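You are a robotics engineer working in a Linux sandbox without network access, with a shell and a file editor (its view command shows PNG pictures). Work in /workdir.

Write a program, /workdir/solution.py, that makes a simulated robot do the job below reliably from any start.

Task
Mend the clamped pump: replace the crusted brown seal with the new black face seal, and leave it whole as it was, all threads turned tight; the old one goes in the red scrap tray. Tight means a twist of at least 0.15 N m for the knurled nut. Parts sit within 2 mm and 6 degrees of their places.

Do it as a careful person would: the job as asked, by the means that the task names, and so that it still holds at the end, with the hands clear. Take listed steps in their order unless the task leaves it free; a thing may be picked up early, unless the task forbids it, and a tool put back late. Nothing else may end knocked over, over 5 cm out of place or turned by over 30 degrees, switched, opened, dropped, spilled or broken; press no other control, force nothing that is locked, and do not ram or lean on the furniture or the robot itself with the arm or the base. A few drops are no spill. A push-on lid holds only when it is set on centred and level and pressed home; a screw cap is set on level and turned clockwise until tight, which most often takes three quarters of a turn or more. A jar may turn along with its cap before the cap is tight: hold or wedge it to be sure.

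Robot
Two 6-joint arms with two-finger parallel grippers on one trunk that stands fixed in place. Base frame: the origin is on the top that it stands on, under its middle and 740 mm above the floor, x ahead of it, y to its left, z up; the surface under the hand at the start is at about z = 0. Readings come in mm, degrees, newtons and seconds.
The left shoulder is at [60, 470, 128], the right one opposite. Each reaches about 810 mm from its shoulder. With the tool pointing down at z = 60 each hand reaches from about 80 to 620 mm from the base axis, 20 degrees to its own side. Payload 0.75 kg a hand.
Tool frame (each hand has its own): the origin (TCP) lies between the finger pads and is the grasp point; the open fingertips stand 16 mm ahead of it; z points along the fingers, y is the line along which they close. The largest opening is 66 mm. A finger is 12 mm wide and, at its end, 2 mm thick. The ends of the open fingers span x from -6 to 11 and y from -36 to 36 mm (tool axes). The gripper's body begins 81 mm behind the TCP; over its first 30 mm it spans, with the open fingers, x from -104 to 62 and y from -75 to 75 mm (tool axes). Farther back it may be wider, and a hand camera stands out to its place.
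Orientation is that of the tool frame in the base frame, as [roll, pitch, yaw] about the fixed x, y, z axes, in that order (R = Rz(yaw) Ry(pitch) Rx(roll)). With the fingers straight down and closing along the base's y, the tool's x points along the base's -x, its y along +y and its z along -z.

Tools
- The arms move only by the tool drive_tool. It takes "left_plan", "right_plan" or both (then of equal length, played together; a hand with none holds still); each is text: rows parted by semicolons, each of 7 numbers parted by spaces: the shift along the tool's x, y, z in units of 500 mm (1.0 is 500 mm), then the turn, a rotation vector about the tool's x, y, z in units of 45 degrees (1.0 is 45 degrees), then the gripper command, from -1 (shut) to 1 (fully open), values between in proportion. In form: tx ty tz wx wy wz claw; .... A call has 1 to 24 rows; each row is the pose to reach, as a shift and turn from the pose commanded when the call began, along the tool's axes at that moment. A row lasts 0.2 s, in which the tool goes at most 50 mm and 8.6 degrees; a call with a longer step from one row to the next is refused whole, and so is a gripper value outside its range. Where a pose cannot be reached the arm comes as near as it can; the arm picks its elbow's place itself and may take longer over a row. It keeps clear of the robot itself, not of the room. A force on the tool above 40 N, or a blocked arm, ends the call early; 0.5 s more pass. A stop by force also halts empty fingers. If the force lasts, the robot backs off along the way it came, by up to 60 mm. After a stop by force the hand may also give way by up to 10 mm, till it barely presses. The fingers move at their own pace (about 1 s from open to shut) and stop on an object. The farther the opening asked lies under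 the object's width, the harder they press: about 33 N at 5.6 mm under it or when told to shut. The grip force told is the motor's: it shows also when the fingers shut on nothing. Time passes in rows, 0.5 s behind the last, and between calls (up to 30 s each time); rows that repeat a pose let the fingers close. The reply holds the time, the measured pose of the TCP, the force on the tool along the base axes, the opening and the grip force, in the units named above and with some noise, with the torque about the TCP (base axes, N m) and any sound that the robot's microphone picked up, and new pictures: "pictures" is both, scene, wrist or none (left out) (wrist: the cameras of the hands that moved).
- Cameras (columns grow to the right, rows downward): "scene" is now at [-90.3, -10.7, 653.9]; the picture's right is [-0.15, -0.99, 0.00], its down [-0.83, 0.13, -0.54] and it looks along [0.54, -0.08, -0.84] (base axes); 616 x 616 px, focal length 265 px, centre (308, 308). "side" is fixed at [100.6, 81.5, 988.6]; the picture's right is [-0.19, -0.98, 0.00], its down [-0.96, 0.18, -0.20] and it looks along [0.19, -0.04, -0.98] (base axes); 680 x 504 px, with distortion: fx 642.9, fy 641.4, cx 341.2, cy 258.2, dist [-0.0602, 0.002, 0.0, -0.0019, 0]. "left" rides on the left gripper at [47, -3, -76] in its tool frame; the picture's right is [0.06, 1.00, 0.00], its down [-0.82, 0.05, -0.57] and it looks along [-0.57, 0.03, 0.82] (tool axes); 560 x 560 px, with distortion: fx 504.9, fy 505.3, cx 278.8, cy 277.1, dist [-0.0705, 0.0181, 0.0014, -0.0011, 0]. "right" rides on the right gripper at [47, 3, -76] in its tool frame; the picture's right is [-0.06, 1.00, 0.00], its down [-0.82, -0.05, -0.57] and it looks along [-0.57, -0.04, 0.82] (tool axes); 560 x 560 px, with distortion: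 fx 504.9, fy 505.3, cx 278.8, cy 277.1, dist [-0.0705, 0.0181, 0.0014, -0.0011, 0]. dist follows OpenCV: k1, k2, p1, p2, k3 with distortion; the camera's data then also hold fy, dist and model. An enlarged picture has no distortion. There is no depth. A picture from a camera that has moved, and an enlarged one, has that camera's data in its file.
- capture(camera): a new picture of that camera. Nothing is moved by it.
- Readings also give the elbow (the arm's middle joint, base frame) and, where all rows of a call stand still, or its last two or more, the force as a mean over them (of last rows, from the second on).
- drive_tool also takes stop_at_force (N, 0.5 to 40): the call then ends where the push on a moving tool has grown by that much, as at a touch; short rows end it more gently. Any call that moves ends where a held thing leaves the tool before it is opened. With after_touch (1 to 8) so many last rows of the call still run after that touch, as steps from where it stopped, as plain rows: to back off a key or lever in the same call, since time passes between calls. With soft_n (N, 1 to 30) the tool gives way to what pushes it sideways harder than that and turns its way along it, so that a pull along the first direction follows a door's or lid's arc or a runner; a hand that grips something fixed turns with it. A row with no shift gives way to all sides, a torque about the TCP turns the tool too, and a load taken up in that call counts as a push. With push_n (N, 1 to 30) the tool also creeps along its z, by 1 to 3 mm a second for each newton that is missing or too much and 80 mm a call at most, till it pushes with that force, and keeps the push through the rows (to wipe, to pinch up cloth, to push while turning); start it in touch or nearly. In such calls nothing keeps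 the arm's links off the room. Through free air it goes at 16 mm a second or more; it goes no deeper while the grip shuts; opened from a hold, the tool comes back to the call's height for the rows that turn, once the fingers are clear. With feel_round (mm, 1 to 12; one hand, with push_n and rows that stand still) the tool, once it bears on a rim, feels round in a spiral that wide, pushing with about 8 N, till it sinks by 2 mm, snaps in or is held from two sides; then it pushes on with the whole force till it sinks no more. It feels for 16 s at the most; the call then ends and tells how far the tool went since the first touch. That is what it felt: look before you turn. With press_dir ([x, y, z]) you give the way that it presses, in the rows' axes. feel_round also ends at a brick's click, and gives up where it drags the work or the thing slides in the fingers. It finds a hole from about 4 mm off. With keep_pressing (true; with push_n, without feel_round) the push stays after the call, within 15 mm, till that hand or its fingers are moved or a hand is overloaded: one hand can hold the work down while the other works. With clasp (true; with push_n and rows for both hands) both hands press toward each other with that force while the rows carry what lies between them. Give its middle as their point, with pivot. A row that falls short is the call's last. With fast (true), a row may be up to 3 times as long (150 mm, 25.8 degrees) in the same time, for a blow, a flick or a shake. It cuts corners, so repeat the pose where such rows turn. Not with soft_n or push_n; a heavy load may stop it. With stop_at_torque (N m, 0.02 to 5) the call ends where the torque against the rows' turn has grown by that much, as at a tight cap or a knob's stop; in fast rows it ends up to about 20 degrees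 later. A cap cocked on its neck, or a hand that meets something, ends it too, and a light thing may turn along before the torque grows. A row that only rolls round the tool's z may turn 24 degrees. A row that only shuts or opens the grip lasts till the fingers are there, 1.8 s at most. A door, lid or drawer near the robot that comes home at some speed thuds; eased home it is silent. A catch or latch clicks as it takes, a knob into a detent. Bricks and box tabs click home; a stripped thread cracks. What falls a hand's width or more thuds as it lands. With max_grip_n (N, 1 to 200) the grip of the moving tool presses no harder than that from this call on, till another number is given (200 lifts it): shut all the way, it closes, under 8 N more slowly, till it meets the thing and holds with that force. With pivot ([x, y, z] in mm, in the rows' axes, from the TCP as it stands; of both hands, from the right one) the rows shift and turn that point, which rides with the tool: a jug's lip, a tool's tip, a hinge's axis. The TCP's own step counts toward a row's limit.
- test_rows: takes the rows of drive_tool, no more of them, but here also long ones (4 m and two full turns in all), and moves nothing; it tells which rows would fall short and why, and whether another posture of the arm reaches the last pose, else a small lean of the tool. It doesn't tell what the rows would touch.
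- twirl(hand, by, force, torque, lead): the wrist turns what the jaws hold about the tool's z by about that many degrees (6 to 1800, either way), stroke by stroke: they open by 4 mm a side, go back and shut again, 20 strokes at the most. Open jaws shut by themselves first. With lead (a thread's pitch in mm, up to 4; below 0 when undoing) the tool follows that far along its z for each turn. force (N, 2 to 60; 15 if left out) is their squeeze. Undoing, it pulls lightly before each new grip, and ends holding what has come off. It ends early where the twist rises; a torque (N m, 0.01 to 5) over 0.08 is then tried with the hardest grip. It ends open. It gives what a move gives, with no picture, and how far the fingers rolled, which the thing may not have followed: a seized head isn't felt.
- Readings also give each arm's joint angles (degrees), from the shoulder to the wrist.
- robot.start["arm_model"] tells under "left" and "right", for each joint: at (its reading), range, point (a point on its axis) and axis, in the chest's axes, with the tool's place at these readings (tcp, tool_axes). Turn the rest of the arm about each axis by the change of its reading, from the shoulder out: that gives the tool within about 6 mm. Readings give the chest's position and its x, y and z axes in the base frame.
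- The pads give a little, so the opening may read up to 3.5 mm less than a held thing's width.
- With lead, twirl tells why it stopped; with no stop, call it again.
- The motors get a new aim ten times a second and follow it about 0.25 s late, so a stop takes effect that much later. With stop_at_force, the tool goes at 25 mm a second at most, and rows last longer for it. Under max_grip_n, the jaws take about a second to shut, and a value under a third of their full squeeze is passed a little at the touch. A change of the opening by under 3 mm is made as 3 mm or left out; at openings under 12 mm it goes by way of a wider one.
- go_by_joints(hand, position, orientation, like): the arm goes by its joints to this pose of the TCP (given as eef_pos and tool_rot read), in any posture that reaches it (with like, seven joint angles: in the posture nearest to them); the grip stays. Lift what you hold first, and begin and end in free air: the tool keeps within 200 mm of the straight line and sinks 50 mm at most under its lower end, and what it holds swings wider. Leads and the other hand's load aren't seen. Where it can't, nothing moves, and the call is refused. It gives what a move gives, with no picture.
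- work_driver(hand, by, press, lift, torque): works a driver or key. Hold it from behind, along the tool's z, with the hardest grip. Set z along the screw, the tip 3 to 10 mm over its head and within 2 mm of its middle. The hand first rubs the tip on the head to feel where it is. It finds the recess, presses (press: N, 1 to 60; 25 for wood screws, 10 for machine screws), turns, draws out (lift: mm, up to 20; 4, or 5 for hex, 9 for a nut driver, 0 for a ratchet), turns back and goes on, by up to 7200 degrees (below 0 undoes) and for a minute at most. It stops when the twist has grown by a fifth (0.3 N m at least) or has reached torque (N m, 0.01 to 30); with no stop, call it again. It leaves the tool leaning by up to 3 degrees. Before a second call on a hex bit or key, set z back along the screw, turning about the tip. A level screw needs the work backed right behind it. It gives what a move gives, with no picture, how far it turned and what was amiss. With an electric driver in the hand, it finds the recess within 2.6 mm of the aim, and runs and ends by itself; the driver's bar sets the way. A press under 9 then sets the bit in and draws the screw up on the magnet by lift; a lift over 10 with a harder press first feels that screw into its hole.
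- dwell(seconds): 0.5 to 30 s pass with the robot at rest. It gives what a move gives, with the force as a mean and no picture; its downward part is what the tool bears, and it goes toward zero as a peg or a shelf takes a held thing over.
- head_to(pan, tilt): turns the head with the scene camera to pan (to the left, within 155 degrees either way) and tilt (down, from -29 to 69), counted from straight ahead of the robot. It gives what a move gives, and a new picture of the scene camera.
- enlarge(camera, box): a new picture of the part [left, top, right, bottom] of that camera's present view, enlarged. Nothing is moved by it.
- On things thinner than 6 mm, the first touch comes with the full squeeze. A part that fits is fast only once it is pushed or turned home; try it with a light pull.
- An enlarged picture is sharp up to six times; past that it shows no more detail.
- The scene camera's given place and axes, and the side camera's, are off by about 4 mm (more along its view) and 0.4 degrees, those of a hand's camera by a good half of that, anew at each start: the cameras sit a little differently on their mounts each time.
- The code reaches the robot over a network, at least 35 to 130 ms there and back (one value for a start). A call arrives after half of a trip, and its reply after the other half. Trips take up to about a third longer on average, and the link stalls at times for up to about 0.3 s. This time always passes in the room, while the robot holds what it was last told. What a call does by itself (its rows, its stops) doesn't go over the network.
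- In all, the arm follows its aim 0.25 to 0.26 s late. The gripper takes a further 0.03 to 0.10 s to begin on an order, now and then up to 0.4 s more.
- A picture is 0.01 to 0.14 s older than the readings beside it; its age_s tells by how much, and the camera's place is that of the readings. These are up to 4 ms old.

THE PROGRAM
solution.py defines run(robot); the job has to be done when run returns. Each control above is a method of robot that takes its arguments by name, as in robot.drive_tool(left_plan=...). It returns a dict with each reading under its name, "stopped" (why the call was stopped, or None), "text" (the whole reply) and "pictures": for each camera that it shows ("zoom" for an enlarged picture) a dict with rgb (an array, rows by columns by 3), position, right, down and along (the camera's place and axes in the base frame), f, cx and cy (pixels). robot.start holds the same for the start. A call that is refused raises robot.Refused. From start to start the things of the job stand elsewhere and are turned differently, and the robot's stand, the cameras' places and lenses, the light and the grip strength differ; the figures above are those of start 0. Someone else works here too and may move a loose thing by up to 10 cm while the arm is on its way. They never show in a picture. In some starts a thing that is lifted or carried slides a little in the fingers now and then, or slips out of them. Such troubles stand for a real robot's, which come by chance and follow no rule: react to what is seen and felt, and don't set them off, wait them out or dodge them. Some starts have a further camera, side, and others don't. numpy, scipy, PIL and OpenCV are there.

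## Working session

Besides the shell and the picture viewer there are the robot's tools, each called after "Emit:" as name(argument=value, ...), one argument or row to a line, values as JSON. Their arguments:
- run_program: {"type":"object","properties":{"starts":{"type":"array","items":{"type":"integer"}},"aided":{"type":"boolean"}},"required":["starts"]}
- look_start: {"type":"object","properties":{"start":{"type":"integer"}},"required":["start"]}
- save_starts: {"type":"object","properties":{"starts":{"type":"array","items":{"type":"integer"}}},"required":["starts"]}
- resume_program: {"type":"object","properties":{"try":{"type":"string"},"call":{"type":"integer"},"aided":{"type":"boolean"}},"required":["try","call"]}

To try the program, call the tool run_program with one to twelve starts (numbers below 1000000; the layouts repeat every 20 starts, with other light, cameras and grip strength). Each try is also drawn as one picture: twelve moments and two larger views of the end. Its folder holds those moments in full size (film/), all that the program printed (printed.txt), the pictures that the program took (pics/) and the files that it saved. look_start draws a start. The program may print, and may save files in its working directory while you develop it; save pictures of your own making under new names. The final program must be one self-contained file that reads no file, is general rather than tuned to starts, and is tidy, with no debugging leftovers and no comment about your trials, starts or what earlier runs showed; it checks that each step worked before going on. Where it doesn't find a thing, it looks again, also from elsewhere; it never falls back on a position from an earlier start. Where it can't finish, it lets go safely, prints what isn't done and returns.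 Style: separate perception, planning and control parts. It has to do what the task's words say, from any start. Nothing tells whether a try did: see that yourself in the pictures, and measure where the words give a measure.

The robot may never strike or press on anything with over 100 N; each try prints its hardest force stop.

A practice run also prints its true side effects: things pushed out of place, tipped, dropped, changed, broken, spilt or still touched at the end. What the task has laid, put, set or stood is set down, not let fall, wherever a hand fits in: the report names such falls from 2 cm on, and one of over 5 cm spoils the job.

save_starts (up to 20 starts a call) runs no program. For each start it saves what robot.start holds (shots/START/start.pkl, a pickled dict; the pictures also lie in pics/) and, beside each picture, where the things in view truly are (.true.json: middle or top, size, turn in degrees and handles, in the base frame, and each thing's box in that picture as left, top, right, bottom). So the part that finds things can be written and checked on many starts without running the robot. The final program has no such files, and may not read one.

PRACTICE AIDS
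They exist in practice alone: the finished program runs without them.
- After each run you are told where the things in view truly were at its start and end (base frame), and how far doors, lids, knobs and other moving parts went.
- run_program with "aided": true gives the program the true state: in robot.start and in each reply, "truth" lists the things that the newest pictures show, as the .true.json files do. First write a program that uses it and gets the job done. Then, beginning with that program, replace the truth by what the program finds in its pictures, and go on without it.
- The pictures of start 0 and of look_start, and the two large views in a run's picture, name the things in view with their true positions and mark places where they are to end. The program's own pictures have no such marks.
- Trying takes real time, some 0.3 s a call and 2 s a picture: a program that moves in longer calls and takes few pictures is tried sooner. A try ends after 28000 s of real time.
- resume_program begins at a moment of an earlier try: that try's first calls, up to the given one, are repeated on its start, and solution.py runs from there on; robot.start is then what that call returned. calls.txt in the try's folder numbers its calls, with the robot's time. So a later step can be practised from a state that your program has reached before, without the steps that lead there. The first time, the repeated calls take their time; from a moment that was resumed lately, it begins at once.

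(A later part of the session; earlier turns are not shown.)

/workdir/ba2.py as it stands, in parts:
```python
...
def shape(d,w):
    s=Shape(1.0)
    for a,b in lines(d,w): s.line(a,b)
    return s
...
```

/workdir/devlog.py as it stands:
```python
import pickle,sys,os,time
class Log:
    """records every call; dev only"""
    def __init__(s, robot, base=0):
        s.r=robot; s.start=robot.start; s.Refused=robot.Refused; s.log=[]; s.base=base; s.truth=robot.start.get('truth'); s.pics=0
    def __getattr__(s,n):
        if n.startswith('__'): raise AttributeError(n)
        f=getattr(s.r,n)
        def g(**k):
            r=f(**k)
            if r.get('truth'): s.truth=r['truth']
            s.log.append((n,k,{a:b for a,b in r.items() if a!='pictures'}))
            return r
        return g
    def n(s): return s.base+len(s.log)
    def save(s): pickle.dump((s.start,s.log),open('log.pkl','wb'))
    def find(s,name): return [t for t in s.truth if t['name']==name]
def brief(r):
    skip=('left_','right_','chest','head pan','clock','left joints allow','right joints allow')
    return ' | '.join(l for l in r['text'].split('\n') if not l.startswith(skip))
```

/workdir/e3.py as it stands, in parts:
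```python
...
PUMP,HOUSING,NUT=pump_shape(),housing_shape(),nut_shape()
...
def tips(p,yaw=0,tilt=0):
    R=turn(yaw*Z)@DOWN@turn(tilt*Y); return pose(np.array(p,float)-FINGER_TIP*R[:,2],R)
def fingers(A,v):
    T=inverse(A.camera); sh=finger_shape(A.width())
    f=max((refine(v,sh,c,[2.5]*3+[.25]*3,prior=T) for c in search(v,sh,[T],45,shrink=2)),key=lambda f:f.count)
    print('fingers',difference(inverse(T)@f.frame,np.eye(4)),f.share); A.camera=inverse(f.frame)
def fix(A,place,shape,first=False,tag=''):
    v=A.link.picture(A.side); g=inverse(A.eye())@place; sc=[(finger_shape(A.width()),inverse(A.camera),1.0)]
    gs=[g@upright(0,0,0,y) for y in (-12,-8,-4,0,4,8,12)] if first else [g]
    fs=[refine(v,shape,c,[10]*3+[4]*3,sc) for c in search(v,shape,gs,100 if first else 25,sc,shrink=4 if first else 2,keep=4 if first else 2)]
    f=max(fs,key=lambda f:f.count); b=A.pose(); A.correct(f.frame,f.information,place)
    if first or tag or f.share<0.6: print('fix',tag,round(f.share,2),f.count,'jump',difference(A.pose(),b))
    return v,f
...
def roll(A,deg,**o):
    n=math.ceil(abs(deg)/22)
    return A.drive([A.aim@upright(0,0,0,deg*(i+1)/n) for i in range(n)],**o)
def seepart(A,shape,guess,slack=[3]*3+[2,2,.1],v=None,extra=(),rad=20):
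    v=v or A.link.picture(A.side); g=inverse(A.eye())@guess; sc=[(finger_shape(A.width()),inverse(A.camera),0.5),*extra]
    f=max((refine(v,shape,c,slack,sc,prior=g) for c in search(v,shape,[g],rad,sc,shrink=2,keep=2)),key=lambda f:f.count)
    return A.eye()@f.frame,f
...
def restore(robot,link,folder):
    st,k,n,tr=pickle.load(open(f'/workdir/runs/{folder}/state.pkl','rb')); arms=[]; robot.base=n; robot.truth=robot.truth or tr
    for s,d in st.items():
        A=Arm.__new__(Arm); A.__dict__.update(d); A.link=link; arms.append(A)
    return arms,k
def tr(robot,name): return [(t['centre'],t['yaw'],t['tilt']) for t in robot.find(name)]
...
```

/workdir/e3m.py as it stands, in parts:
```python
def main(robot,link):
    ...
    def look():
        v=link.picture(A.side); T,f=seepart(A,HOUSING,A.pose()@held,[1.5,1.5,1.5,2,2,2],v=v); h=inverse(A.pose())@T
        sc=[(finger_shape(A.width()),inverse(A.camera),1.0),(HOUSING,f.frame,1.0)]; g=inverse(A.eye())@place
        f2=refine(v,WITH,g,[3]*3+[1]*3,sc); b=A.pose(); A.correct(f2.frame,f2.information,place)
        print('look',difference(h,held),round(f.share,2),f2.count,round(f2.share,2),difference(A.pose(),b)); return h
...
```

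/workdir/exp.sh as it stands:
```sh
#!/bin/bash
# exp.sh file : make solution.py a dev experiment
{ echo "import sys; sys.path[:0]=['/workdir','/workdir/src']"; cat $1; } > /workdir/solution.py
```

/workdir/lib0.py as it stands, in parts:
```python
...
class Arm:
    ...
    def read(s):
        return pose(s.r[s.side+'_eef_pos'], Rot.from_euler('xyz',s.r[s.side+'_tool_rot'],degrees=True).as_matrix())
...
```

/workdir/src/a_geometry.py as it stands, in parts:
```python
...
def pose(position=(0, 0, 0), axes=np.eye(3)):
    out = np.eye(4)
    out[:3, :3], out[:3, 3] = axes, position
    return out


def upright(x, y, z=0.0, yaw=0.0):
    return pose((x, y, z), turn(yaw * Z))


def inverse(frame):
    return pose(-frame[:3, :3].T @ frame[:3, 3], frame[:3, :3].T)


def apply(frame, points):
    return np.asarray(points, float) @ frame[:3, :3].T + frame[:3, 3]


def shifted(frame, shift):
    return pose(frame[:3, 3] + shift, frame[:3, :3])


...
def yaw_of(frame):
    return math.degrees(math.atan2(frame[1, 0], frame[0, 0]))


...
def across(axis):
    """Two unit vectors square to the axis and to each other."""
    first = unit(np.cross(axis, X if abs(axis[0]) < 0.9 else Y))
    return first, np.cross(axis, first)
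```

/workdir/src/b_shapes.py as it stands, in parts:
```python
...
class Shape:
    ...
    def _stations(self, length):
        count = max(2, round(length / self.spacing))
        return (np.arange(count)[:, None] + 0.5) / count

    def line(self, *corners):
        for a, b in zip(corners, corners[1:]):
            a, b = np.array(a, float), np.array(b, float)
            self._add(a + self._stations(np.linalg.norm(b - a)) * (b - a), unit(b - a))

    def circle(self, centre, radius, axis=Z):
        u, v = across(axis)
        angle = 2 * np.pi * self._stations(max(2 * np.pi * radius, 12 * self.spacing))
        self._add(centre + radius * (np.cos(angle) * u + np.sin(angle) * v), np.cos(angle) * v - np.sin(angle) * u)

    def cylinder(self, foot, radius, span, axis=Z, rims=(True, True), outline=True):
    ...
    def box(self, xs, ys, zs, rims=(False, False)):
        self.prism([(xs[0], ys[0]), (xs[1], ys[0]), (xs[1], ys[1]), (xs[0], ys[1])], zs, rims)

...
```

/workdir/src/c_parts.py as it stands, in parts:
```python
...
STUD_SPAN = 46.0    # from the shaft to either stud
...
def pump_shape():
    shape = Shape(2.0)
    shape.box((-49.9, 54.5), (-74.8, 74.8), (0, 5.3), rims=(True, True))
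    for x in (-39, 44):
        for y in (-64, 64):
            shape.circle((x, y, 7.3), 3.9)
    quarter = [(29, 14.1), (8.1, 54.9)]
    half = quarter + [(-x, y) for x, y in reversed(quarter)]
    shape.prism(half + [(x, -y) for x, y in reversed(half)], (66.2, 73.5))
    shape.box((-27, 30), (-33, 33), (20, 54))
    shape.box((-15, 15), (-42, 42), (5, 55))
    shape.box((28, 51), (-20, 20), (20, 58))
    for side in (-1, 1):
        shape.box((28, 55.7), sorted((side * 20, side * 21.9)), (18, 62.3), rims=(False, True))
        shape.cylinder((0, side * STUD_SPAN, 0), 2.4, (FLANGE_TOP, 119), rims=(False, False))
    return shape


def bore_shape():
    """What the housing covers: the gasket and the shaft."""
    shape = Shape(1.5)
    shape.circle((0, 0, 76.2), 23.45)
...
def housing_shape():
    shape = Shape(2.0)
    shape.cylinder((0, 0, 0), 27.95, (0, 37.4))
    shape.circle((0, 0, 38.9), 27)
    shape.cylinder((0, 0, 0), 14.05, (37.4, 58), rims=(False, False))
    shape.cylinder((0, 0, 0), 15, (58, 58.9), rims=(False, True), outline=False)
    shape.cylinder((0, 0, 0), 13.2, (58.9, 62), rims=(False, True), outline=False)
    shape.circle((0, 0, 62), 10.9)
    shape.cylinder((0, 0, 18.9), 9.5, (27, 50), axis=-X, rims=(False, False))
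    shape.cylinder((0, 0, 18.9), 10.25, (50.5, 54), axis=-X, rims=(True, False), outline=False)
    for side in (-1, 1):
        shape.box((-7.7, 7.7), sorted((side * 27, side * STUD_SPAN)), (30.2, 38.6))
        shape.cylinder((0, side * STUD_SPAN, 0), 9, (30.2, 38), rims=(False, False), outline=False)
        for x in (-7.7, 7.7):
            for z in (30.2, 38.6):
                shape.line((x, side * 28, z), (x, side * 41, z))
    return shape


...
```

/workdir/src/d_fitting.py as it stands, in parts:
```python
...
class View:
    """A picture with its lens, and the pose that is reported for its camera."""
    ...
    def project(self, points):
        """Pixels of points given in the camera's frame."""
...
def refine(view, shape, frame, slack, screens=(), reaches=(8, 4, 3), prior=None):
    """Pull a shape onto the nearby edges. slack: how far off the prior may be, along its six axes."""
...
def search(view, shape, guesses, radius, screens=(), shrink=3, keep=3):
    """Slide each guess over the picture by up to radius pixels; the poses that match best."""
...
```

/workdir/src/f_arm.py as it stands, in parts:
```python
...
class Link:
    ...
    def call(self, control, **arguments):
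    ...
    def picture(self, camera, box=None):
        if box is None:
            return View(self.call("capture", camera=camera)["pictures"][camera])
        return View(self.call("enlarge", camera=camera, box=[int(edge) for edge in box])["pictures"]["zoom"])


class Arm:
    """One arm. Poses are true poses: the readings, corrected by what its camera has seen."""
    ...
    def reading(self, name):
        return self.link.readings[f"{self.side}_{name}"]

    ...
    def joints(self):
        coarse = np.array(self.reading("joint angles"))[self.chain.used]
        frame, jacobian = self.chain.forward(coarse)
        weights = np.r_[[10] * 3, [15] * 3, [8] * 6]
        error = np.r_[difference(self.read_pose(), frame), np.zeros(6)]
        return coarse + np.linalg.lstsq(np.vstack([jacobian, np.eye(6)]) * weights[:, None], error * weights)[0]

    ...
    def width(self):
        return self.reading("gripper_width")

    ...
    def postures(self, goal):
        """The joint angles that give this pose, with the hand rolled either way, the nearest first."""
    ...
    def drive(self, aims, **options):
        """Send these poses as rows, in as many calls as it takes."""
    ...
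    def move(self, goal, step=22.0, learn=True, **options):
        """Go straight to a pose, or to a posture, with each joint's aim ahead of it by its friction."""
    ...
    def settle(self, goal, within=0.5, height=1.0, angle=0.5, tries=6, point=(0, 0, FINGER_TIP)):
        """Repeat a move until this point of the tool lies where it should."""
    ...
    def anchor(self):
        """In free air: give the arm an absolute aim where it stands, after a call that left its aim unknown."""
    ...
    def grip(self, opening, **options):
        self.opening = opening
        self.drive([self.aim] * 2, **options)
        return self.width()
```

View /workdir/v/m.jpg

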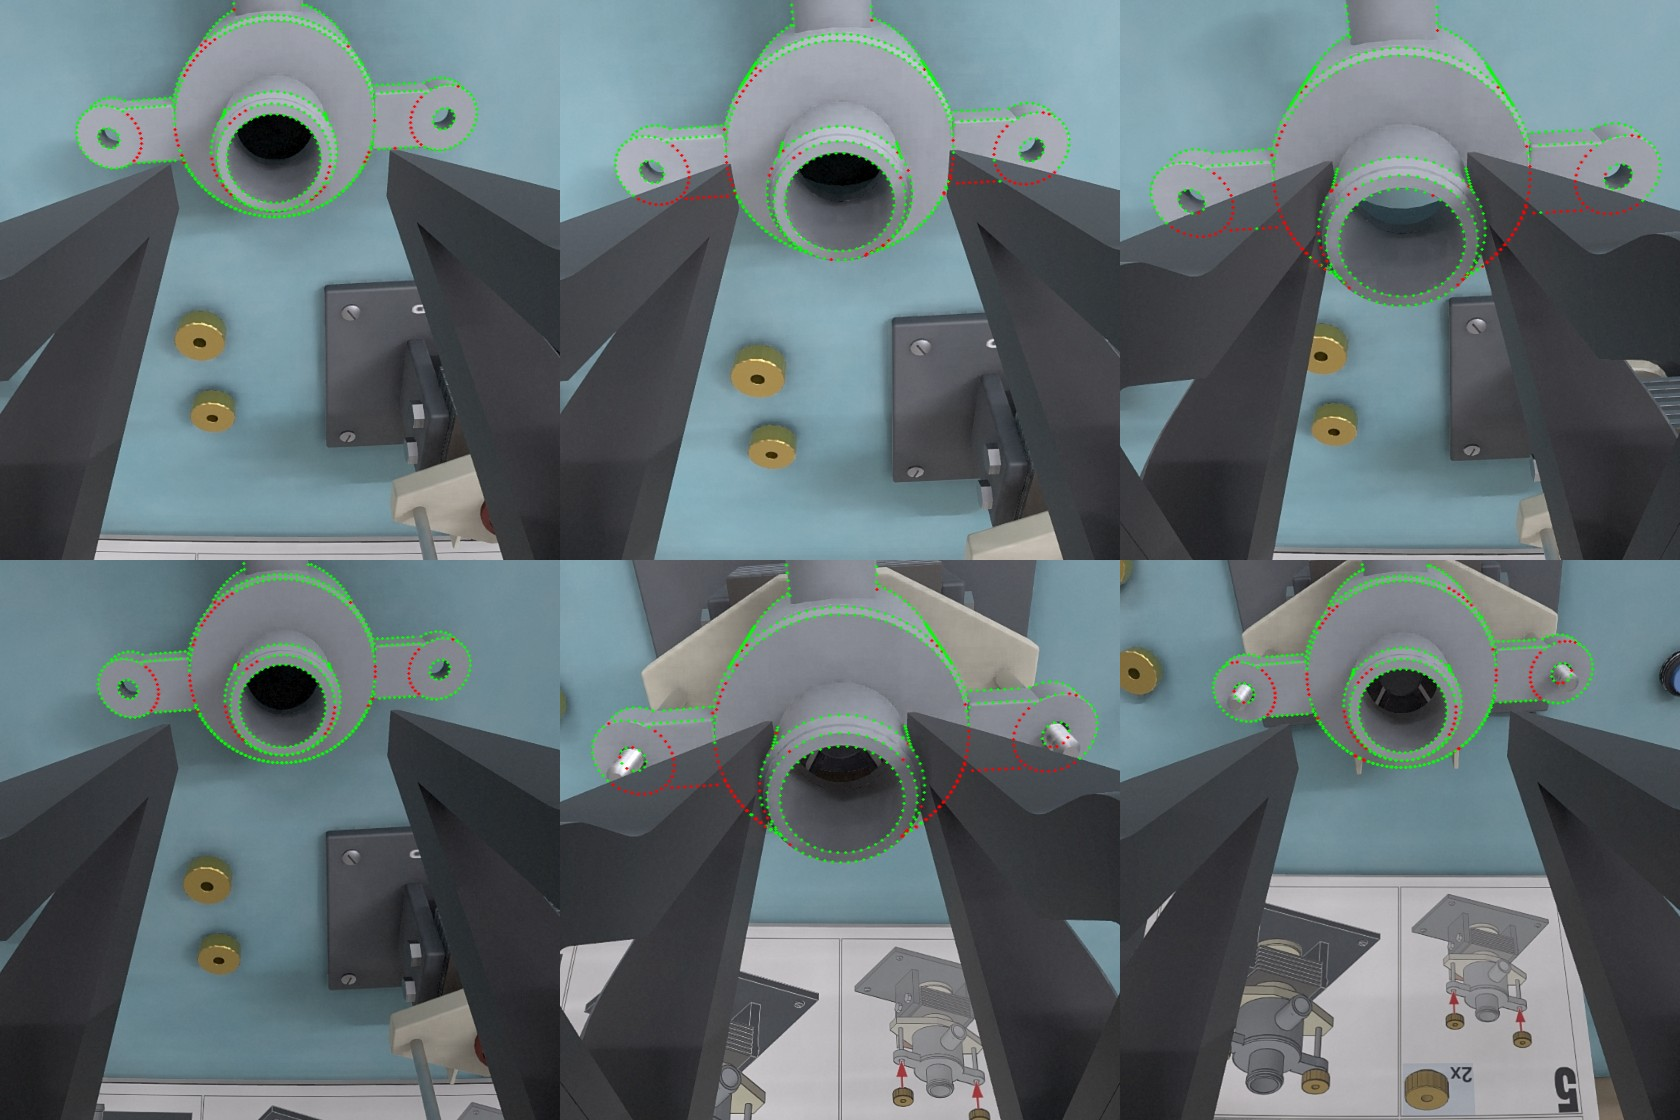

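```bash
cd /workdir && python - <<'E'
s=open('src/b_shapes.py').read()
s=s.replace('''    def circle(self, centre, radius, axis=Z):
        u, v = across(axis)
        angle = 2 * np.pi * self._stations(max(2 * np.pi * radius, 12 * self.spacing))
''','''    def circle(self, centre, radius, axis=Z, arc=(0, 360)):
        """A circle, or an arc of it; about z, its angles count from y."""
        u, v = across(axis)
        first, sweep = math.radians(arc[0]), math.radians(arc[1] - arc[0])
        angle = first + sweep * self._stations(sweep * max(radius, 2 * self.spacing))
''')
open('src/b_shapes.py','w').write(s)
s=open('src/c_parts.py').read()
a=s.index("    for side in (-1, 1):\n        shape.box((-7.7"); b=s.index("    return shape",a)
s=s[:a]+'''    for side in (-1, 1):
        shape.box((-7.8, 7.8), sorted((side * 27, side * STUD_SPAN)), (30.5, 38))
        shape.cylinder((0, side * STUD_SPAN, 0), 9, (30.5, 38), rims=(False, False), outline=False)
        shape.circle((0, side * STUD_SPAN, 38.2), 2.9)
        for z in (30.5, 38):
            shape.circle((0, side * STUD_SPAN, z), 9, arc=(-25 - 90 * side, 205 - 90 * side))
            for x in (-7.8, 7.8):
                shape.line((x, side * 28, z), (x, side * 41, z))
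'''+s[b:]
s=s.replace("shape.circle((0, 0, 38.9), 27)","shape.circle((0, 0, 39.1), 27)")
open('src/c_parts.py','w').write(s)
s=open('e0.py').read()
s=s.replace("extra=(),rad=20):","extra=(),rad=20,yaws=(0,)):").replace("search(v,shape,[g],rad,sc,shrink=2,keep=2)","search(v,shape,[g@upright(0,0,0,y) for y in yaws],rad,sc,shrink=2,keep=4)").replace("f=max((refine(v,shape,c,slack,sc,prior=g)","f=max((refine(v,shape,c,slack,sc)")
open('e0.py','w').write(s)
s=open('e3m.py').read()
s=s.replace("[1.5,1.5,1.5,2,2,2],v=v)","[1.5,1.5,1.5,2,2,2],v=v,yaws=range(-12,13,2))")
open('e3m.py','w').write(s)
E
cat e0.py e3m.py > e3.py; ./exp.sh e3.py
```

```text
(no output)
```

Emit:
resume_program(
  try="014_start4",
  call=479,
  aided=true,
)

```text
start 4: the program ran to its end; ended at 848 s after 92 calls; force stops 0; side effects: wp nut1 is still touched; picture: runs/017_start4/film.png
truly, at the start (base frame, mm): black face seal middle [323.0, 94.0, 6.0], turned -141.0 degrees; pump housing middle [272.0, -50.0, 105.0], turned -90.0 degrees; pump impeller middle [285.0, -50.0, 96.0], turned -90.0 degrees; knurled nut middle [285.0, -4.0, 118.0], turned -90.0 degrees; knurled nut middle [285.0, -96.0, 118.0], turned -90.0 degrees; scrap top [225.0, -330.0, 4.0], turned -90.0 degrees; leaflet middle [536.0, -167.0, 133.0], turned -94.0 degrees; red scrap tray middle [225.0, -330.0, 14.0], turned -90.0 degrees; hose clip middle [575.0, 510.0, 6.0], turned -20.0 degrees; pipe elbow middle [615.0, 370.0, 24.0], turned -60.0 degrees
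truly, at the end (base frame, mm): pump housing middle [272.0, -50.0, 105.0], turned -90.0 degrees; pump impeller middle [285.0, -50.0, 96.0], turned -76.0 degrees; knurled nut middle [304.0, -181.0, 6.0], turned -100.0 degrees; knurled nut middle [285.0, -96.0, 123.0], turned 106.0 degrees; crusted brown seal middle [222.0, -330.0, 10.0], turned -90.0 degrees; scrap top [225.0, -330.0, 4.0], turned -90.0 degrees; leaflet middle [536.0, -167.0, 133.0], turned -94.0 degrees; red scrap tray middle [225.0, -330.0, 14.0], turned -90.0 degrees
26  0.41 -0.18  0.09] [2.7, 5.2, 2.7] 26.9 [([272.0, -50.0, 106.0], -90.0, 0)] 
   5 lead [2.8  0.51 9.27] part [ 0.67  0.67  0.36  0.42 -0.19  0.09] [3.3, 5.0, 6.7] 26.9 [([272.0, -50.0, 105.0], -90.0, 0)] 
   6 lead [2.9  0.51 7.27] part [ 0.58  0.75  0.37  0.5  -0.2   0.09] [4.9, 9.0, 10.2] 26.9 [([272.0, -50.0, 105.0], -90.0, 0)] 
   7 lead [2.9  0.61 5.37] part [ 0.73  0.94  0.33  0.78 -0.35  0.09] [4.2, 9.0, 11.2] 26.9 [([272.0, -50.0, 105.0], -90.0, 0)] 
   8 lead [2.9  0.61 3.47] part [ 0.86  1.21  0.28  1.05 -0.49  0.08] [3.2, 7.9, 12.4] 26.9 [([272.0, -50.0, 105.0], -90.0, 0)] 
   9 lead [2.9  0.61 1.57] part [ 0.96  1.31  0.2   1.15 -0.59  0.09] [3.7, 6.7, 13.0] 26.9 [([272.0, -50.0, 105.0], -90.0, 0)] 
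   10 lead [ 2.9   0.61 -0.33] part [ 1.06  1.42  0.13  1.27 -0.69  0.1 ] [3.3, 6.5, 14.6] 26.9 [([272.0, -50.0, 105.0], -90.0, 0)] 
   11 lead [ 2.9   0.61 -2.23] part [ 1.12  1.7   0.07  1.54 -0.76  0.09] [0.3, 2.2, 14.5] 26.9 [([272.0, -50.0, 105.0], -90.0, 0)] 
fix b 0.83 487 jump [-0.57  0.25 -0.5  -0.04 -0.15 -0.04]
[([272.0, -50.0, 105.0], -90.0, 0)]
  seen [ 254.75 -179.53   -1.94] -0.0 0.9
  seen [ 254.75 -178.94   -1.95] -0.0 0.88
  held 20.9 [ 0.5  -0.1  19.36] [ 0.22 -0.35  0.06  0.29  2.17 -0.02] 0.92
fix n 0.81 256 jump [ 0.18  0.07  0.74 -0.25  0.27 -0.08]
[ 0.24  0.01 -0.28  0.36  0.51 -0.02]
   0 lead [ 2.71  0.93 12.36] part [-0.9   0.07  5.05 -0.17  0.21  0.08] [1.9, 4.4, 1.9] 19.9 [([304.0, -181.0, 6.0], -100.0, 0), ([285.0, -96.0, 123.0], 109.0, 0)] 
   1 lead [ 2.31  0.33 10.56] part [-0.47  0.73  4.88  0.01  0.09  0.08] [3.7, 8.4, 7.1] 19.4 [([304.0, -181.0, 6.0], -100.0, 0), ([285.0, -96.0, 123.0], 107.0, 0)] 
   2 lead [2.31 0.43 8.66] part [-0.43  0.69  4.81  0.2  -0.04  0.07] [4.0, 6.3, 8.1] 19.4 [([304.0, -181.0, 6.0], -100.0, 0), ([285.0, -96.0, 123.0], 107.0, 0)] 
   3 lead [2.31 0.43 6.66] part [-0.4   0.72  4.82  0.26 -0.12  0.08] [3.6, 6.5, 9.1] 19.4 [([304.0, -181.0, 6.0], -100.0, 0), ([285.0, -96.0, 123.0], 107.0, 0)] 
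   4 lead [2.31 0.43 4.76] part [-0.37  0.8   4.76  0.51 -0.22  0.06] [4.0, 5.9, 10.4] 19.4 [([304.0, -181.0, 6.0], -100.0, 0), ([285.0, -96.0, 123.0], 106.0, 0)] 
   5 lead [2.31 0.53 2.76] part [-0.28  0.83  4.82  0.88 -0.46  0.06] [4.7, 6.5, 12.0] 19.4 [([304.0, -181.0, 6.0], -100.0, 0), ([285.0, -96.0, 123.0], 106.0, 0)] 
   6 lead [2.31 0.53 0.86] part [-0.24  0.9   4.75  1.09 -0.61  0.15] [2.3, 5.6, 14.6] 19.4 [([304.0, -181.0, 6.0], -100.0, 0), ([285.0, -96.0, 123.0], 106.0, 0)] 
calls 571
```

```bash
cd /workdir && cut -c1-180 runs/017_start4/printed.txt | head -16
```

```text
  seen [ 154.73 -140.53   -0.35] -0.1 0.93
  seen [ 154.77 -140.61   -0.26] -0.1 0.92
  held 26.9 [-0.06  0.13 57.67] [ 0.02  0.02  0.1   0.09 -0.02  0.01] 0.95
look [ 0.01 -0.01 -0.03  0.02 -0.02  0.01] 0.92 215 0.92 [ 0.2   0.09 -0.07  0.04 -0.07 -0.01]
look [ 0.   -0.02  0.02  0.02  0.   -0.01] 0.93 208 0.92 [-0.14 -0.02 -0.09  0.   -0.04 -0.  ]
look [-0.   -0.01 -0.01  0.01 -0.    0.01] 0.93 198 0.94 [-0.04 -0.01 -0.03  0.01 -0.04  0.02]
look [ 0.01 -0.    0.01  0.    0.02 -0.01] 0.93 170 0.95 [-0.01 -0.1   0.1  -0.02 -0.    0.03]
[ 0.19 -0.01 21.09  0.02 -0.04 -0.08] [([272.0, -50.0, 126.0], -90.0, 0)]
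[-0.51 -0.72  7.24 -0.12  0.18  0.05]
   0 lead [ 3.2   0.91 13.27] part [ 0.02 -0.14  6.28  0.04  0.05  0.06] [4.0, 7.9, 1.9] 26.9 [([272.0, -50.0, 111.0], -90.0, 0)] 
   1 lead [ 3.2   0.81 12.47] part [ 0.11  0.05  5.1   0.13 -0.03 -0.02] [4.5, 6.7, 2.0] 26.9 [([272.0, -50.0, 110.0], -90.0, 0)] 
   2 lead [ 3.    0.51 11.57] part [ 0.35  0.55  4.03  0.3  -0.07 -0.02] [3.3, 6.9, 3.0] 26.9 [([272.0, -50.0, 109.0], -90.0, 0)] 
   3 lead [ 2.9   0.31 10.07] part [ 0.47  0.77  3.53  0.34 -0.1   0.06] [2.1, 6.0, 2.9] 26.9 [([272.0, -50.0, 108.0], -90.0, 0)] 
   4 lead [ 2.9   0.41 10.37] part [ 0.56  0.76  1.26  0.41 -0.18  0.09] [2.7, 5.2, 2.7] 26.9 [([272.0, -50.0, 106.0], -90.0, 0)] 
   5 lead [2.8  0.51 9.27] part [ 0.67  0.67  0.36  0.42 -0.19  0.09] [3.3, 5.0, 6.7] 26.9 [([272.0, -50.0, 105.0], -90.0, 0)] 
   6 lead [2.9  0.51 7.27] part [ 0.58  0.75  0.37  0.5  -0.2   0.09] [4.9, 9.0, 10.2] 26.9 [([272.0, -50.0, 105.0], -90.0, 0)] 
```

```bash
cd /workdir && cat > e3m.py <<'E'
def main(robot,link):
    (A,B),k=restore(robot,link,'017_start4'); place,spots,sg,s,held,goal=[k[a] for a in ('place','spots','sg','s','held','goal')]
    A.drive([shifted(A.aim,7*Z)]*2); y=-46; z=116.7
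    def nut(): return [(t['centre'],t['yaw'],t['tilt']) for t in robot.find('knurled nut') if t['centre'][2]>50]
    yaw=yaw_of(A.pose())-180
    for k in range(10):
        r=roll(A,300,stop_at_torque=0.12); print(k,A.joints()[5].round(1),A.reading('wrist_torque'),A.width(),nut(),brief(r),r['clock'])
        if r['stopped']: break
        A.grip(30); v,f=fix(A,place,BODY); n,f=seepart(A,NUT,place@upright(0,y,z-.6),v=v); n=inverse(place)@n; z=n[2,3]; print(n[:3,3])
        roll(A,-300); g=tips(apply(place,[0,y,z+4]),yaw); A.move(g,step=8); ok=A.settle(g,within=.8,height=1.5); A.grip(0,max_grip_n=20)
    A.grip(30); A.anchor(); roll(A,-60-A.joints()[5]); yaw=yaw_of(A.pose())-180; g=tips(apply(place,[0,y,116]),yaw); A.settle(g,within=.8,height=1.5); A.grip(0,max_grip_n=200); q0=A.joints()[5]
    print(robot.n(),A.reading('grasp_force'))
    for k in range(1,25):
        r=A.drive([A.aim@upright(0,0,0,2)]*3); print(2*k,(A.joints()[5]-q0).round(1),A.reading('wrist_torque'),A.width(),nut(),brief(r))
E
cat e0.py e3m.py > e3.py; ./exp.sh e3.py
```

```text
(no output)
```

Emit:
resume_program(
  try="017_start4",
  call=571,
  aided=true,
)

```text
start 4: the program ran to its end; ended at 969 s after 74 calls; force stops 0; side effects: wp nut1 is still touched; picture: runs/018_start4/film.png
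truly, at the start (base frame, mm): black face seal middle [323.0, 94.0, 6.0], turned -141.0 degrees; pump housing middle [272.0, -50.0, 105.0], turned -90.0 degrees; pump impeller middle [285.0, -50.0, 96.0], turned -90.0 degrees; knurled nut middle [285.0, -4.0, 118.0], turned -90.0 degrees; knurled nut middle [285.0, -96.0, 118.0], turned -90.0 degrees; scrap top [225.0, -330.0, 4.0], turned -90.0 degrees; leaflet middle [536.0, -167.0, 133.0], turned -94.0 degrees; red scrap tray middle [225.0, -330.0, 14.0], turned -90.0 degrees; hose clip middle [575.0, 510.0, 6.0], turned -20.0 degrees; pipe elbow middle [615.0, 370.0, 24.0], turned -60.0 degrees
truly, at the end (base frame, mm): pump housing middle [272.0, -51.0, 106.0], turned -90.0 degrees; pump impeller middle [285.0, -50.0, 96.0], turned -76.0 degrees; knurled nut middle [304.0, -181.0, 6.0], turned -100.0 degrees; knurled nut middle [285.0, -96.0, 118.0], turned -35.0 degrees; crusted brown seal middle [222.0, -330.0, 10.0], turned -90.0 degrees; scrap top [225.0, -330.0, 4.0], turned -90.0 degrees; leaflet middle [536.0, -167.0, 133.0], turned -94.0 degrees; red scrap tray middle [225.0, -330.0, 14.0], turned -90.0 degrees
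6.0, 123.0], 165.0, 0)]  852.6
[ -0.64 -46.06 115.81]
1 148.3 [-0.12, 0.14, 0.04] 21.1 [([285.0, -96.0, 122.0], -134.0, 0)]  865.3
[ -0.52 -46.02 115.28]
2 148.8 [-0.08, 0.18, 0.02] 19.7 [([285.0, -96.0, 121.0], -63.0, 0)]  876.5
[ -0.46 -45.93 114.66]
3 148.6 [0.18, -0.09, 0.0] 20.9 [([285.0, -96.0, 121.0], -2.0, 0)]  887.7
[ -0.44 -45.87 114.  ]
4 148.6 [-0.13, 0.18, 0.01] 20.9 [([285.0, -96.0, 120.0], 61.0, 0)]  898.8
[ -0.5  -45.92 113.4 ]
5 148.7 [0.02, -0.19, 0.05] 19.7 [([285.0, -96.0, 119.0], 121.0, 0)]  910.7
[ -0.4  -45.81 112.96]
6 148.6 [0.17, -0.08, 0.02] 21.1 [([285.0, -96.0, 119.0], -178.0, 0)]  922.2
[ -0.41 -45.83 112.01]
7 44.3 [-0.3, 0.05, -0.14] 19.7 [([285.0, -96.0, 118.0], -2.0, 0)] stopped in row 11 (right hand): the torque grew by the amount asked; the commanded pose is now the measured one 933.2
621 32.9
2 2.1 [0.05, 0.02, -0.02] 20.2 [([285.0, -96.0, 118.0], -1.0, 0)] 
4 3.6 [0.12, 0.02, -0.04] 19.9 [([285.0, -96.0, 118.0], -1.0, 0)] 
6 5.9 [0.09, 0.01, 0.03] 19.7 [([285.0, -96.0, 118.0], -1.0, 0)] 
8 7.4 [0.21, -0.27, 0.05] 19.4 [([285.0, -96.0, 118.0], -1.0, 0)] 
10 9.6 [-0.31, 0.2, 0.08] 19.4 [([285.0, -96.0, 118.0], -2.0, 0)] 
12 11.2 [-0.17, 0.08, 0.12] 19.4 [([285.0, -96.0, 118.0], -3.0, 0)] 
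14 13.2 [-0.15, 0.09, 0.14] 19.4 [([285.0, -96.0, 118.0], -4.0, 0)] 
16 15.3 [0.27, -0.12, 0.09] 19.4 [([285.0, -96.0, 118.0], -6.0, 0)] 
18 17.3 [-0.29, 0.23, 0.14] 19.4 [([285.0, -96.0, 118.0], -7.0, 0)] 
20 19.4 [0.27, -0.12, 0.13] 19.4 [([285.0, -96.0, 118.0], -9.0, 0)] 
22 21.3 [-0.28, 0.24, 0.15] 19.4 [([285.0, -96.0, 118.0], -11.0, 0)] 
24 23.5 [0.35, -0.17, 0.08] 19.2 [([285.0, -96.0, 118.0], -13.0, 0)] 
26 25.3 [-0.23, 0.11, 0.17] 19.2 [([285.0, -96.0, 118.0], -14.0, 0)] 
28 27.2 [-0.25, 0.09, 0.16] 19.2 [([285.0, -96.0, 118.0], -16.0, 0)] 
30 29.2 [0.27, -0.19, 0.13] 19.2 [([285.0, -96.0, 118.0], -18.0, 0)] 
32 31.1 [-0.23, 0.16, 0.13] 19.2 [([285.0, -96.0, 118.0], -20.0, 0)] 
34 33.0 [-0.27, -0.12, 0.16] 19.2 [([285.0, -96.0, 118.0], -22.0, 0)] 
36 35.1 [-0.24, 0.15, 0.17] 19.2 [([285.0, -96.0, 118.0], -24.0, 0)] 
38 37.1 [0.26, -0.08, 0.12] 19.2 [([285.0, -96.0, 118.0], -26.0, 0)] 
40 39.0 [-0.2, 0.15, 0.15] 19.2 [([285.0, -96.0, 118.0], -27.0, 0)] 
42 41.1 [-0.27, 0.08, 0.16] 19.2 [([285.0, -96.0, 118.0], -29.0, 0)] 
44 43.0 [0.23, -0.23, 0.18] 19.2 [([285.0, -96.0, 118.0], -31.0, 0)] 
46 45.1 [0.19, -0.16, 0.15] 19.2 [([285.0, -96.0, 118.0], -33.0, 0)] 
48 47.0 [-0.28, 0.21, 0.22] 19.2 [([285.0, -96.0, 118.0], -35.0, 0)]
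```

```bash
cd /workdir && cut -c1-280 runs/018_start4/printed.txt | head -20
```

```text
0 147.8 [-0.01, 0.01, 0.01] 19.4 [([285.0, -96.0, 123.0], 165.0, 0)]  852.6
[ -0.64 -46.06 115.81]
1 148.3 [-0.12, 0.14, 0.04] 21.1 [([285.0, -96.0, 122.0], -134.0, 0)]  865.3
[ -0.52 -46.02 115.28]
2 148.8 [-0.08, 0.18, 0.02] 19.7 [([285.0, -96.0, 121.0], -63.0, 0)]  876.5
[ -0.46 -45.93 114.66]
3 148.6 [0.18, -0.09, 0.0] 20.9 [([285.0, -96.0, 121.0], -2.0, 0)]  887.7
[ -0.44 -45.87 114.  ]
4 148.6 [-0.13, 0.18, 0.01] 20.9 [([285.0, -96.0, 120.0], 61.0, 0)]  898.8
[ -0.5  -45.92 113.4 ]
5 148.7 [0.02, -0.19, 0.05] 19.7 [([285.0, -96.0, 119.0], 121.0, 0)]  910.7
[ -0.4  -45.81 112.96]
6 148.6 [0.17, -0.08, 0.02] 21.1 [([285.0, -96.0, 119.0], -178.0, 0)]  922.2
[ -0.41 -45.83 112.01]
7 44.3 [-0.3, 0.05, -0.14] 19.7 [([285.0, -96.0, 118.0], -2.0, 0)] stopped in row 11 (right hand): the torque grew by the amount asked; the commanded pose is now the measured one 933.2
621 32.9
2 2.1 [0.05, 0.02, -0.02] 20.2 [([285.0, -96.0, 118.0], -1.0, 0)] 
4 3.6 [0.12, 0.02, -0.04] 19.9 [([285.0, -96.0, 118.0], -1.0, 0)] 
6 5.9 [0.09, 0.01, 0.03] 19.7 [([285.0, -96.0, 118.0], -1.0, 0)] 
8 7.4 [0.21, -0.27, 0.05] 19.4 [([285.0, -96.0, 118.0], -1.0, 0)] 
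```

```bash
cd /workdir && python - <<'E'
s=open('e3m.py').read()
s=s.replace("roll(A,-60-A.joints()[5])","roll(A,-120-A.joints()[5])").replace("range(1,25)","range(1,34)").replace("upright(0,0,0,2)]*3); print(2*k","upright(0,0,0,8)]*3); print(8*k").replace("A.width(),nut(),brief(r))\n","A.width(),nut(),tr(robot,'pump housing'),brief(r))\n").replace("; print(n[:3,3])","")
open('e3m.py','w').write(s)
E
cat e0.py e3m.py > e3.py; ./exp.sh e3.py
```

```text
(no output)
```

Emit:
resume_program(
  try="017_start4",
  call=571,
  aided=true,
)

```text
start 4: the program ran to its end; ended at 986 s after 86 calls; force stops 0; side effects: none; picture: runs/019_start4/film.png
truly, at the start (base frame, mm): black face seal middle [323.0, 94.0, 6.0], turned -141.0 degrees; pump housing middle [272.0, -50.0, 105.0], turned -90.0 degrees; pump impeller middle [285.0, -50.0, 96.0], turned -90.0 degrees; knurled nut middle [285.0, -4.0, 118.0], turned -90.0 degrees; knurled nut middle [285.0, -96.0, 118.0], turned -90.0 degrees; scrap top [225.0, -330.0, 4.0], turned -90.0 degrees; leaflet middle [536.0, -167.0, 133.0], turned -94.0 degrees; red scrap tray middle [225.0, -330.0, 14.0], turned -90.0 degrees; hose clip middle [575.0, 510.0, 6.0], turned -20.0 degrees; pipe elbow middle [615.0, 370.0, 24.0], turned -60.0 degrees
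truly, at the end (base frame, mm): pump housing middle [272.0, -51.0, 106.0], turned -90.0 degrees; pump impeller middle [285.0, -50.0, 96.0], turned -76.0 degrees; knurled nut middle [304.0, -181.0, 6.0], turned -100.0 degrees; knurled nut middle [285.0, -96.0, 118.0], turned -75.0 degrees; crusted brown seal middle [222.0, -330.0, 10.0], turned -90.0 degrees; scrap top [225.0, -330.0, 4.0], turned -90.0 degrees; red scrap tray middle [225.0, -330.0, 14.0], turned -90.0 degrees; leaflet middle [536.0, -167.0, 133.0], turned -94.0 degrees
[([272.0, -51.0, 105.0], -90.0, 1)] 
96 95.7 [-0.06, -0.02, 0.14] 18.5 [([285.0, -96.0, 118.0], -42.0, 0)] [([272.0, -51.0, 105.0], -90.0, 1)] 
104 103.1 [-0.06, -0.14, 0.29] 17.8 [([285.0, -96.0, 118.0], -43.0, 0)] [([272.0, -51.0, 106.0], -90.0, 1)] 
112 110.6 [-0.5, 0.17, 0.42] 17.5 [([285.0, -96.0, 118.0], -46.0, 0)] [([272.0, -51.0, 106.0], -90.0, 1)] 
120 118.9 [-0.09, 0.03, 0.25] 17.3 [([285.0, -96.0, 118.0], -51.0, 0)] [([272.0, -51.0, 106.0], -90.0, 1)] 
128 126.6 [-0.13, 0.08, 0.46] 17.0 [([285.0, -96.0, 118.0], -56.0, 0)] [([272.0, -51.0, 106.0], -90.0, 1)] 
136 134.2 [-0.1, 0.18, 0.45] 17.0 [([285.0, -96.0, 118.0], -63.0, 0)] [([272.0, -51.0, 106.0], -90.0, 1)] 
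144 142.2 [-0.11, 0.51, 0.5] 17.0 [([285.0, -96.0, 118.0], -71.0, 0)] [([272.0, -51.0, 106.0], -90.0, 1)] 
152 152.3 [0.16, -0.04, -0.01] 9.1 [([285.0, -96.0, 118.0], -75.0, 0)] [([272.0, -51.0, 106.0], -90.0, 1)] 
160 160.6 [0.22, -0.08, -0.01] 0.0 [([285.0, -96.0, 118.0], -75.0, 0)] [([272.0, -51.0, 106.0], -90.0, 1)] stopped in row 3 (right hand): the held thing left the tool; the commanded pose is now the measured one
168 168.0 [-0.15, 0.02, 0.05] 0.0 [([285.0, -96.0, 118.0], -75.0, 0)] [([272.0, -51.0, 106.0], -90.0, 1)] 
176 176.0 [-0.18, 0.17, 0.03] 0.0 [([285.0, -96.0, 118.0], -75.0, 0)] [([272.0, -51.0, 106.0], -90.0, 1)] 
184 184.1 [0.01, -0.09, 0.06] 0.0 [([285.0, -96.0, 118.0], -75.0, 0)] [([272.0, -51.0, 106.0], -90.0, 1)] 
192 192.1 [0.08, -0.09, 0.0] 0.0 [([285.0, -96.0, 118.0], -75.0, 0)] [([272.0, -51.0, 106.0], -90.0, 2)] 
200 200.3 [-0.12, 0.18, 0.03] 0.0 [([285.0, -96.0, 118.0], -75.0, 0)] [([272.0, -51.0, 106.0], -90.0, 2)] 
208 208.0 [-0.05, 0.02, 0.05] 0.0 [([285.0, -96.0, 118.0], -75.0, 0)] [([272.0, -51.0, 106.0], -90.0, 2)] 
216 216.1 [0.28, -0.12, 0.02] 0.0 [([285.0, -96.0, 118.0], -75.0, 0)] [([272.0, -51.0, 106.0], -90.0, 2)] 
224 224.1 [0.09, -0.1, 0.07] 0.0 [([285.0, -96.0, 118.0], -75.0, 0)] [([272.0, -51.0, 106.0], -90.0, 2)] 
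232 232.2 [-0.22, 0.18, -0.02] 0.0 [([285.0, -96.0, 118.0], -75.0, 0)] [([272.0, -51.0, 106.0], -90.0, 2)] 
240 240.5 [0.22, -0.06, -0.02] 0.0 [([285.0, -96.0, 118.0], -75.0, 0)] [([272.0, -51.0, 106.0], -90.0, 2)] 
248 248.3 [-0.05, 0.1, 0.01] 0.0 [([285.0, -96.0, 118.0], -75.0, 0)] [([272.0, -51.0, 106.0], -90.0, 2)] 
256 256.2 [-0.04, -0.04, 0.02] 0.0 [([285.0, -96.0, 118.0], -75.0, 0)] [([272.0, -51.0, 106.0], -90.0, 2)] 
264 264.2 [-0.04, 0.06, 0.01] 0.0 [([285.0, -96.0, 118.0], -75.0, 0)] [([272.0, -51.0, 106.0], -90.0, 2)]
```

```bash
cd /workdir && cut -c1-280 runs/019_start4/printed.txt | head -20 | tail -13
```

```text
7 33.1 [0.03, -0.03, -0.14] 19.7 [([285.0, -96.0, 118.0], 10.0, 0)] stopped in row 10 (right hand): the torque grew by the amount asked; the commanded pose is now the measured one 936.0
624 33.1
8 7.7 [0.06, 0.0, 0.13] 20.6 [([285.0, -96.0, 118.0], 6.0, 0)] [([272.0, -51.0, 105.0], -90.0, 1)] 
16 16.1 [-0.32, 0.15, 0.05] 19.4 [([285.0, -96.0, 118.0], 5.0, 0)] [([272.0, -51.0, 105.0], -90.0, 1)] 
24 23.4 [0.11, -0.16, 0.18] 19.4 [([285.0, -96.0, 118.0], 2.0, 0)] [([272.0, -51.0, 105.0], -90.0, 1)] 
32 31.7 [0.04, 0.06, 0.19] 19.2 [([285.0, -96.0, 118.0], -4.0, 0)] [([272.0, -51.0, 105.0], -90.0, 1)] 
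40 39.1 [0.22, -0.24, 0.23] 19.2 [([285.0, -96.0, 118.0], -11.0, 0)] [([272.0, -51.0, 105.0], -90.0, 1)] 
48 47.0 [0.06, 0.02, 0.23] 19.2 [([285.0, -96.0, 118.0], -18.0, 0)] [([272.0, -51.0, 105.0], -90.0, 1)] 
56 55.2 [0.12, -0.07, 0.29] 19.4 [([285.0, -96.0, 118.0], -26.0, 0)] [([272.0, -51.0, 105.0], -90.0, 1)] 
64 63.2 [0.05, 0.09, 0.34] 19.4 [([285.0, -96.0, 118.0], -32.0, 0)] [([272.0, -51.0, 105.0], -90.0, 1)] 
72 70.6 [0.2, 0.03, 0.33] 19.4 [([285.0, -96.0, 118.0], -38.0, 0)] [([272.0, -51.0, 105.0], -90.0, 1)] 
80 78.7 [0.08, -0.16, 0.37] 19.7 [([285.0, -96.0, 118.0], -42.0, 0)] [([272.0, -51.0, 106.0], -90.0, 1)] 
88 87.9 [-0.1, 0.01, 0.17] 19.7 [([285.0, -96.0, 118.0], -42.0, 0)] [([272.0, -51.0, 105.0], -90.0, 1)] 
```

```bash
cd /workdir && cat > e3m.py <<'E'
def main(robot,link):
    arms=[Arm(link,s) for s in ('left','right')]
    for A,sg in zip(arms,(1,-1)):
        A.anchor(); A.opening=36; A.move(A.postures(tips([260,sg*380,250]))[0],step=40)
        fingers(A,link.picture(A.side))
    r=link.call('head_to',pan=0,tilt=60); v=View(r['pictures']['scene'])
    for y0,y1 in ((-40,420),(-420,40)):
        p=v.project(apply(inverse(v.reported),[(x,y,0) for x in (20,480) for y in (y0,y1)])); link.picture('scene',[*p.min(0),*p.max(0)])
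    c=robot.find('pump housing')[0]['centre']; p=v.project(apply(inverse(v.reported),[(c[0]+13,c[1],60)]))[0]; link.picture('scene',[*(p-52),*(p+52)])
    pickle.dump(robot.truth,open('truth.pkl','wb'))
E
cat e0.py e3m.py > e3.py; ./exp.sh e3.py
```

```text
(no output)
```

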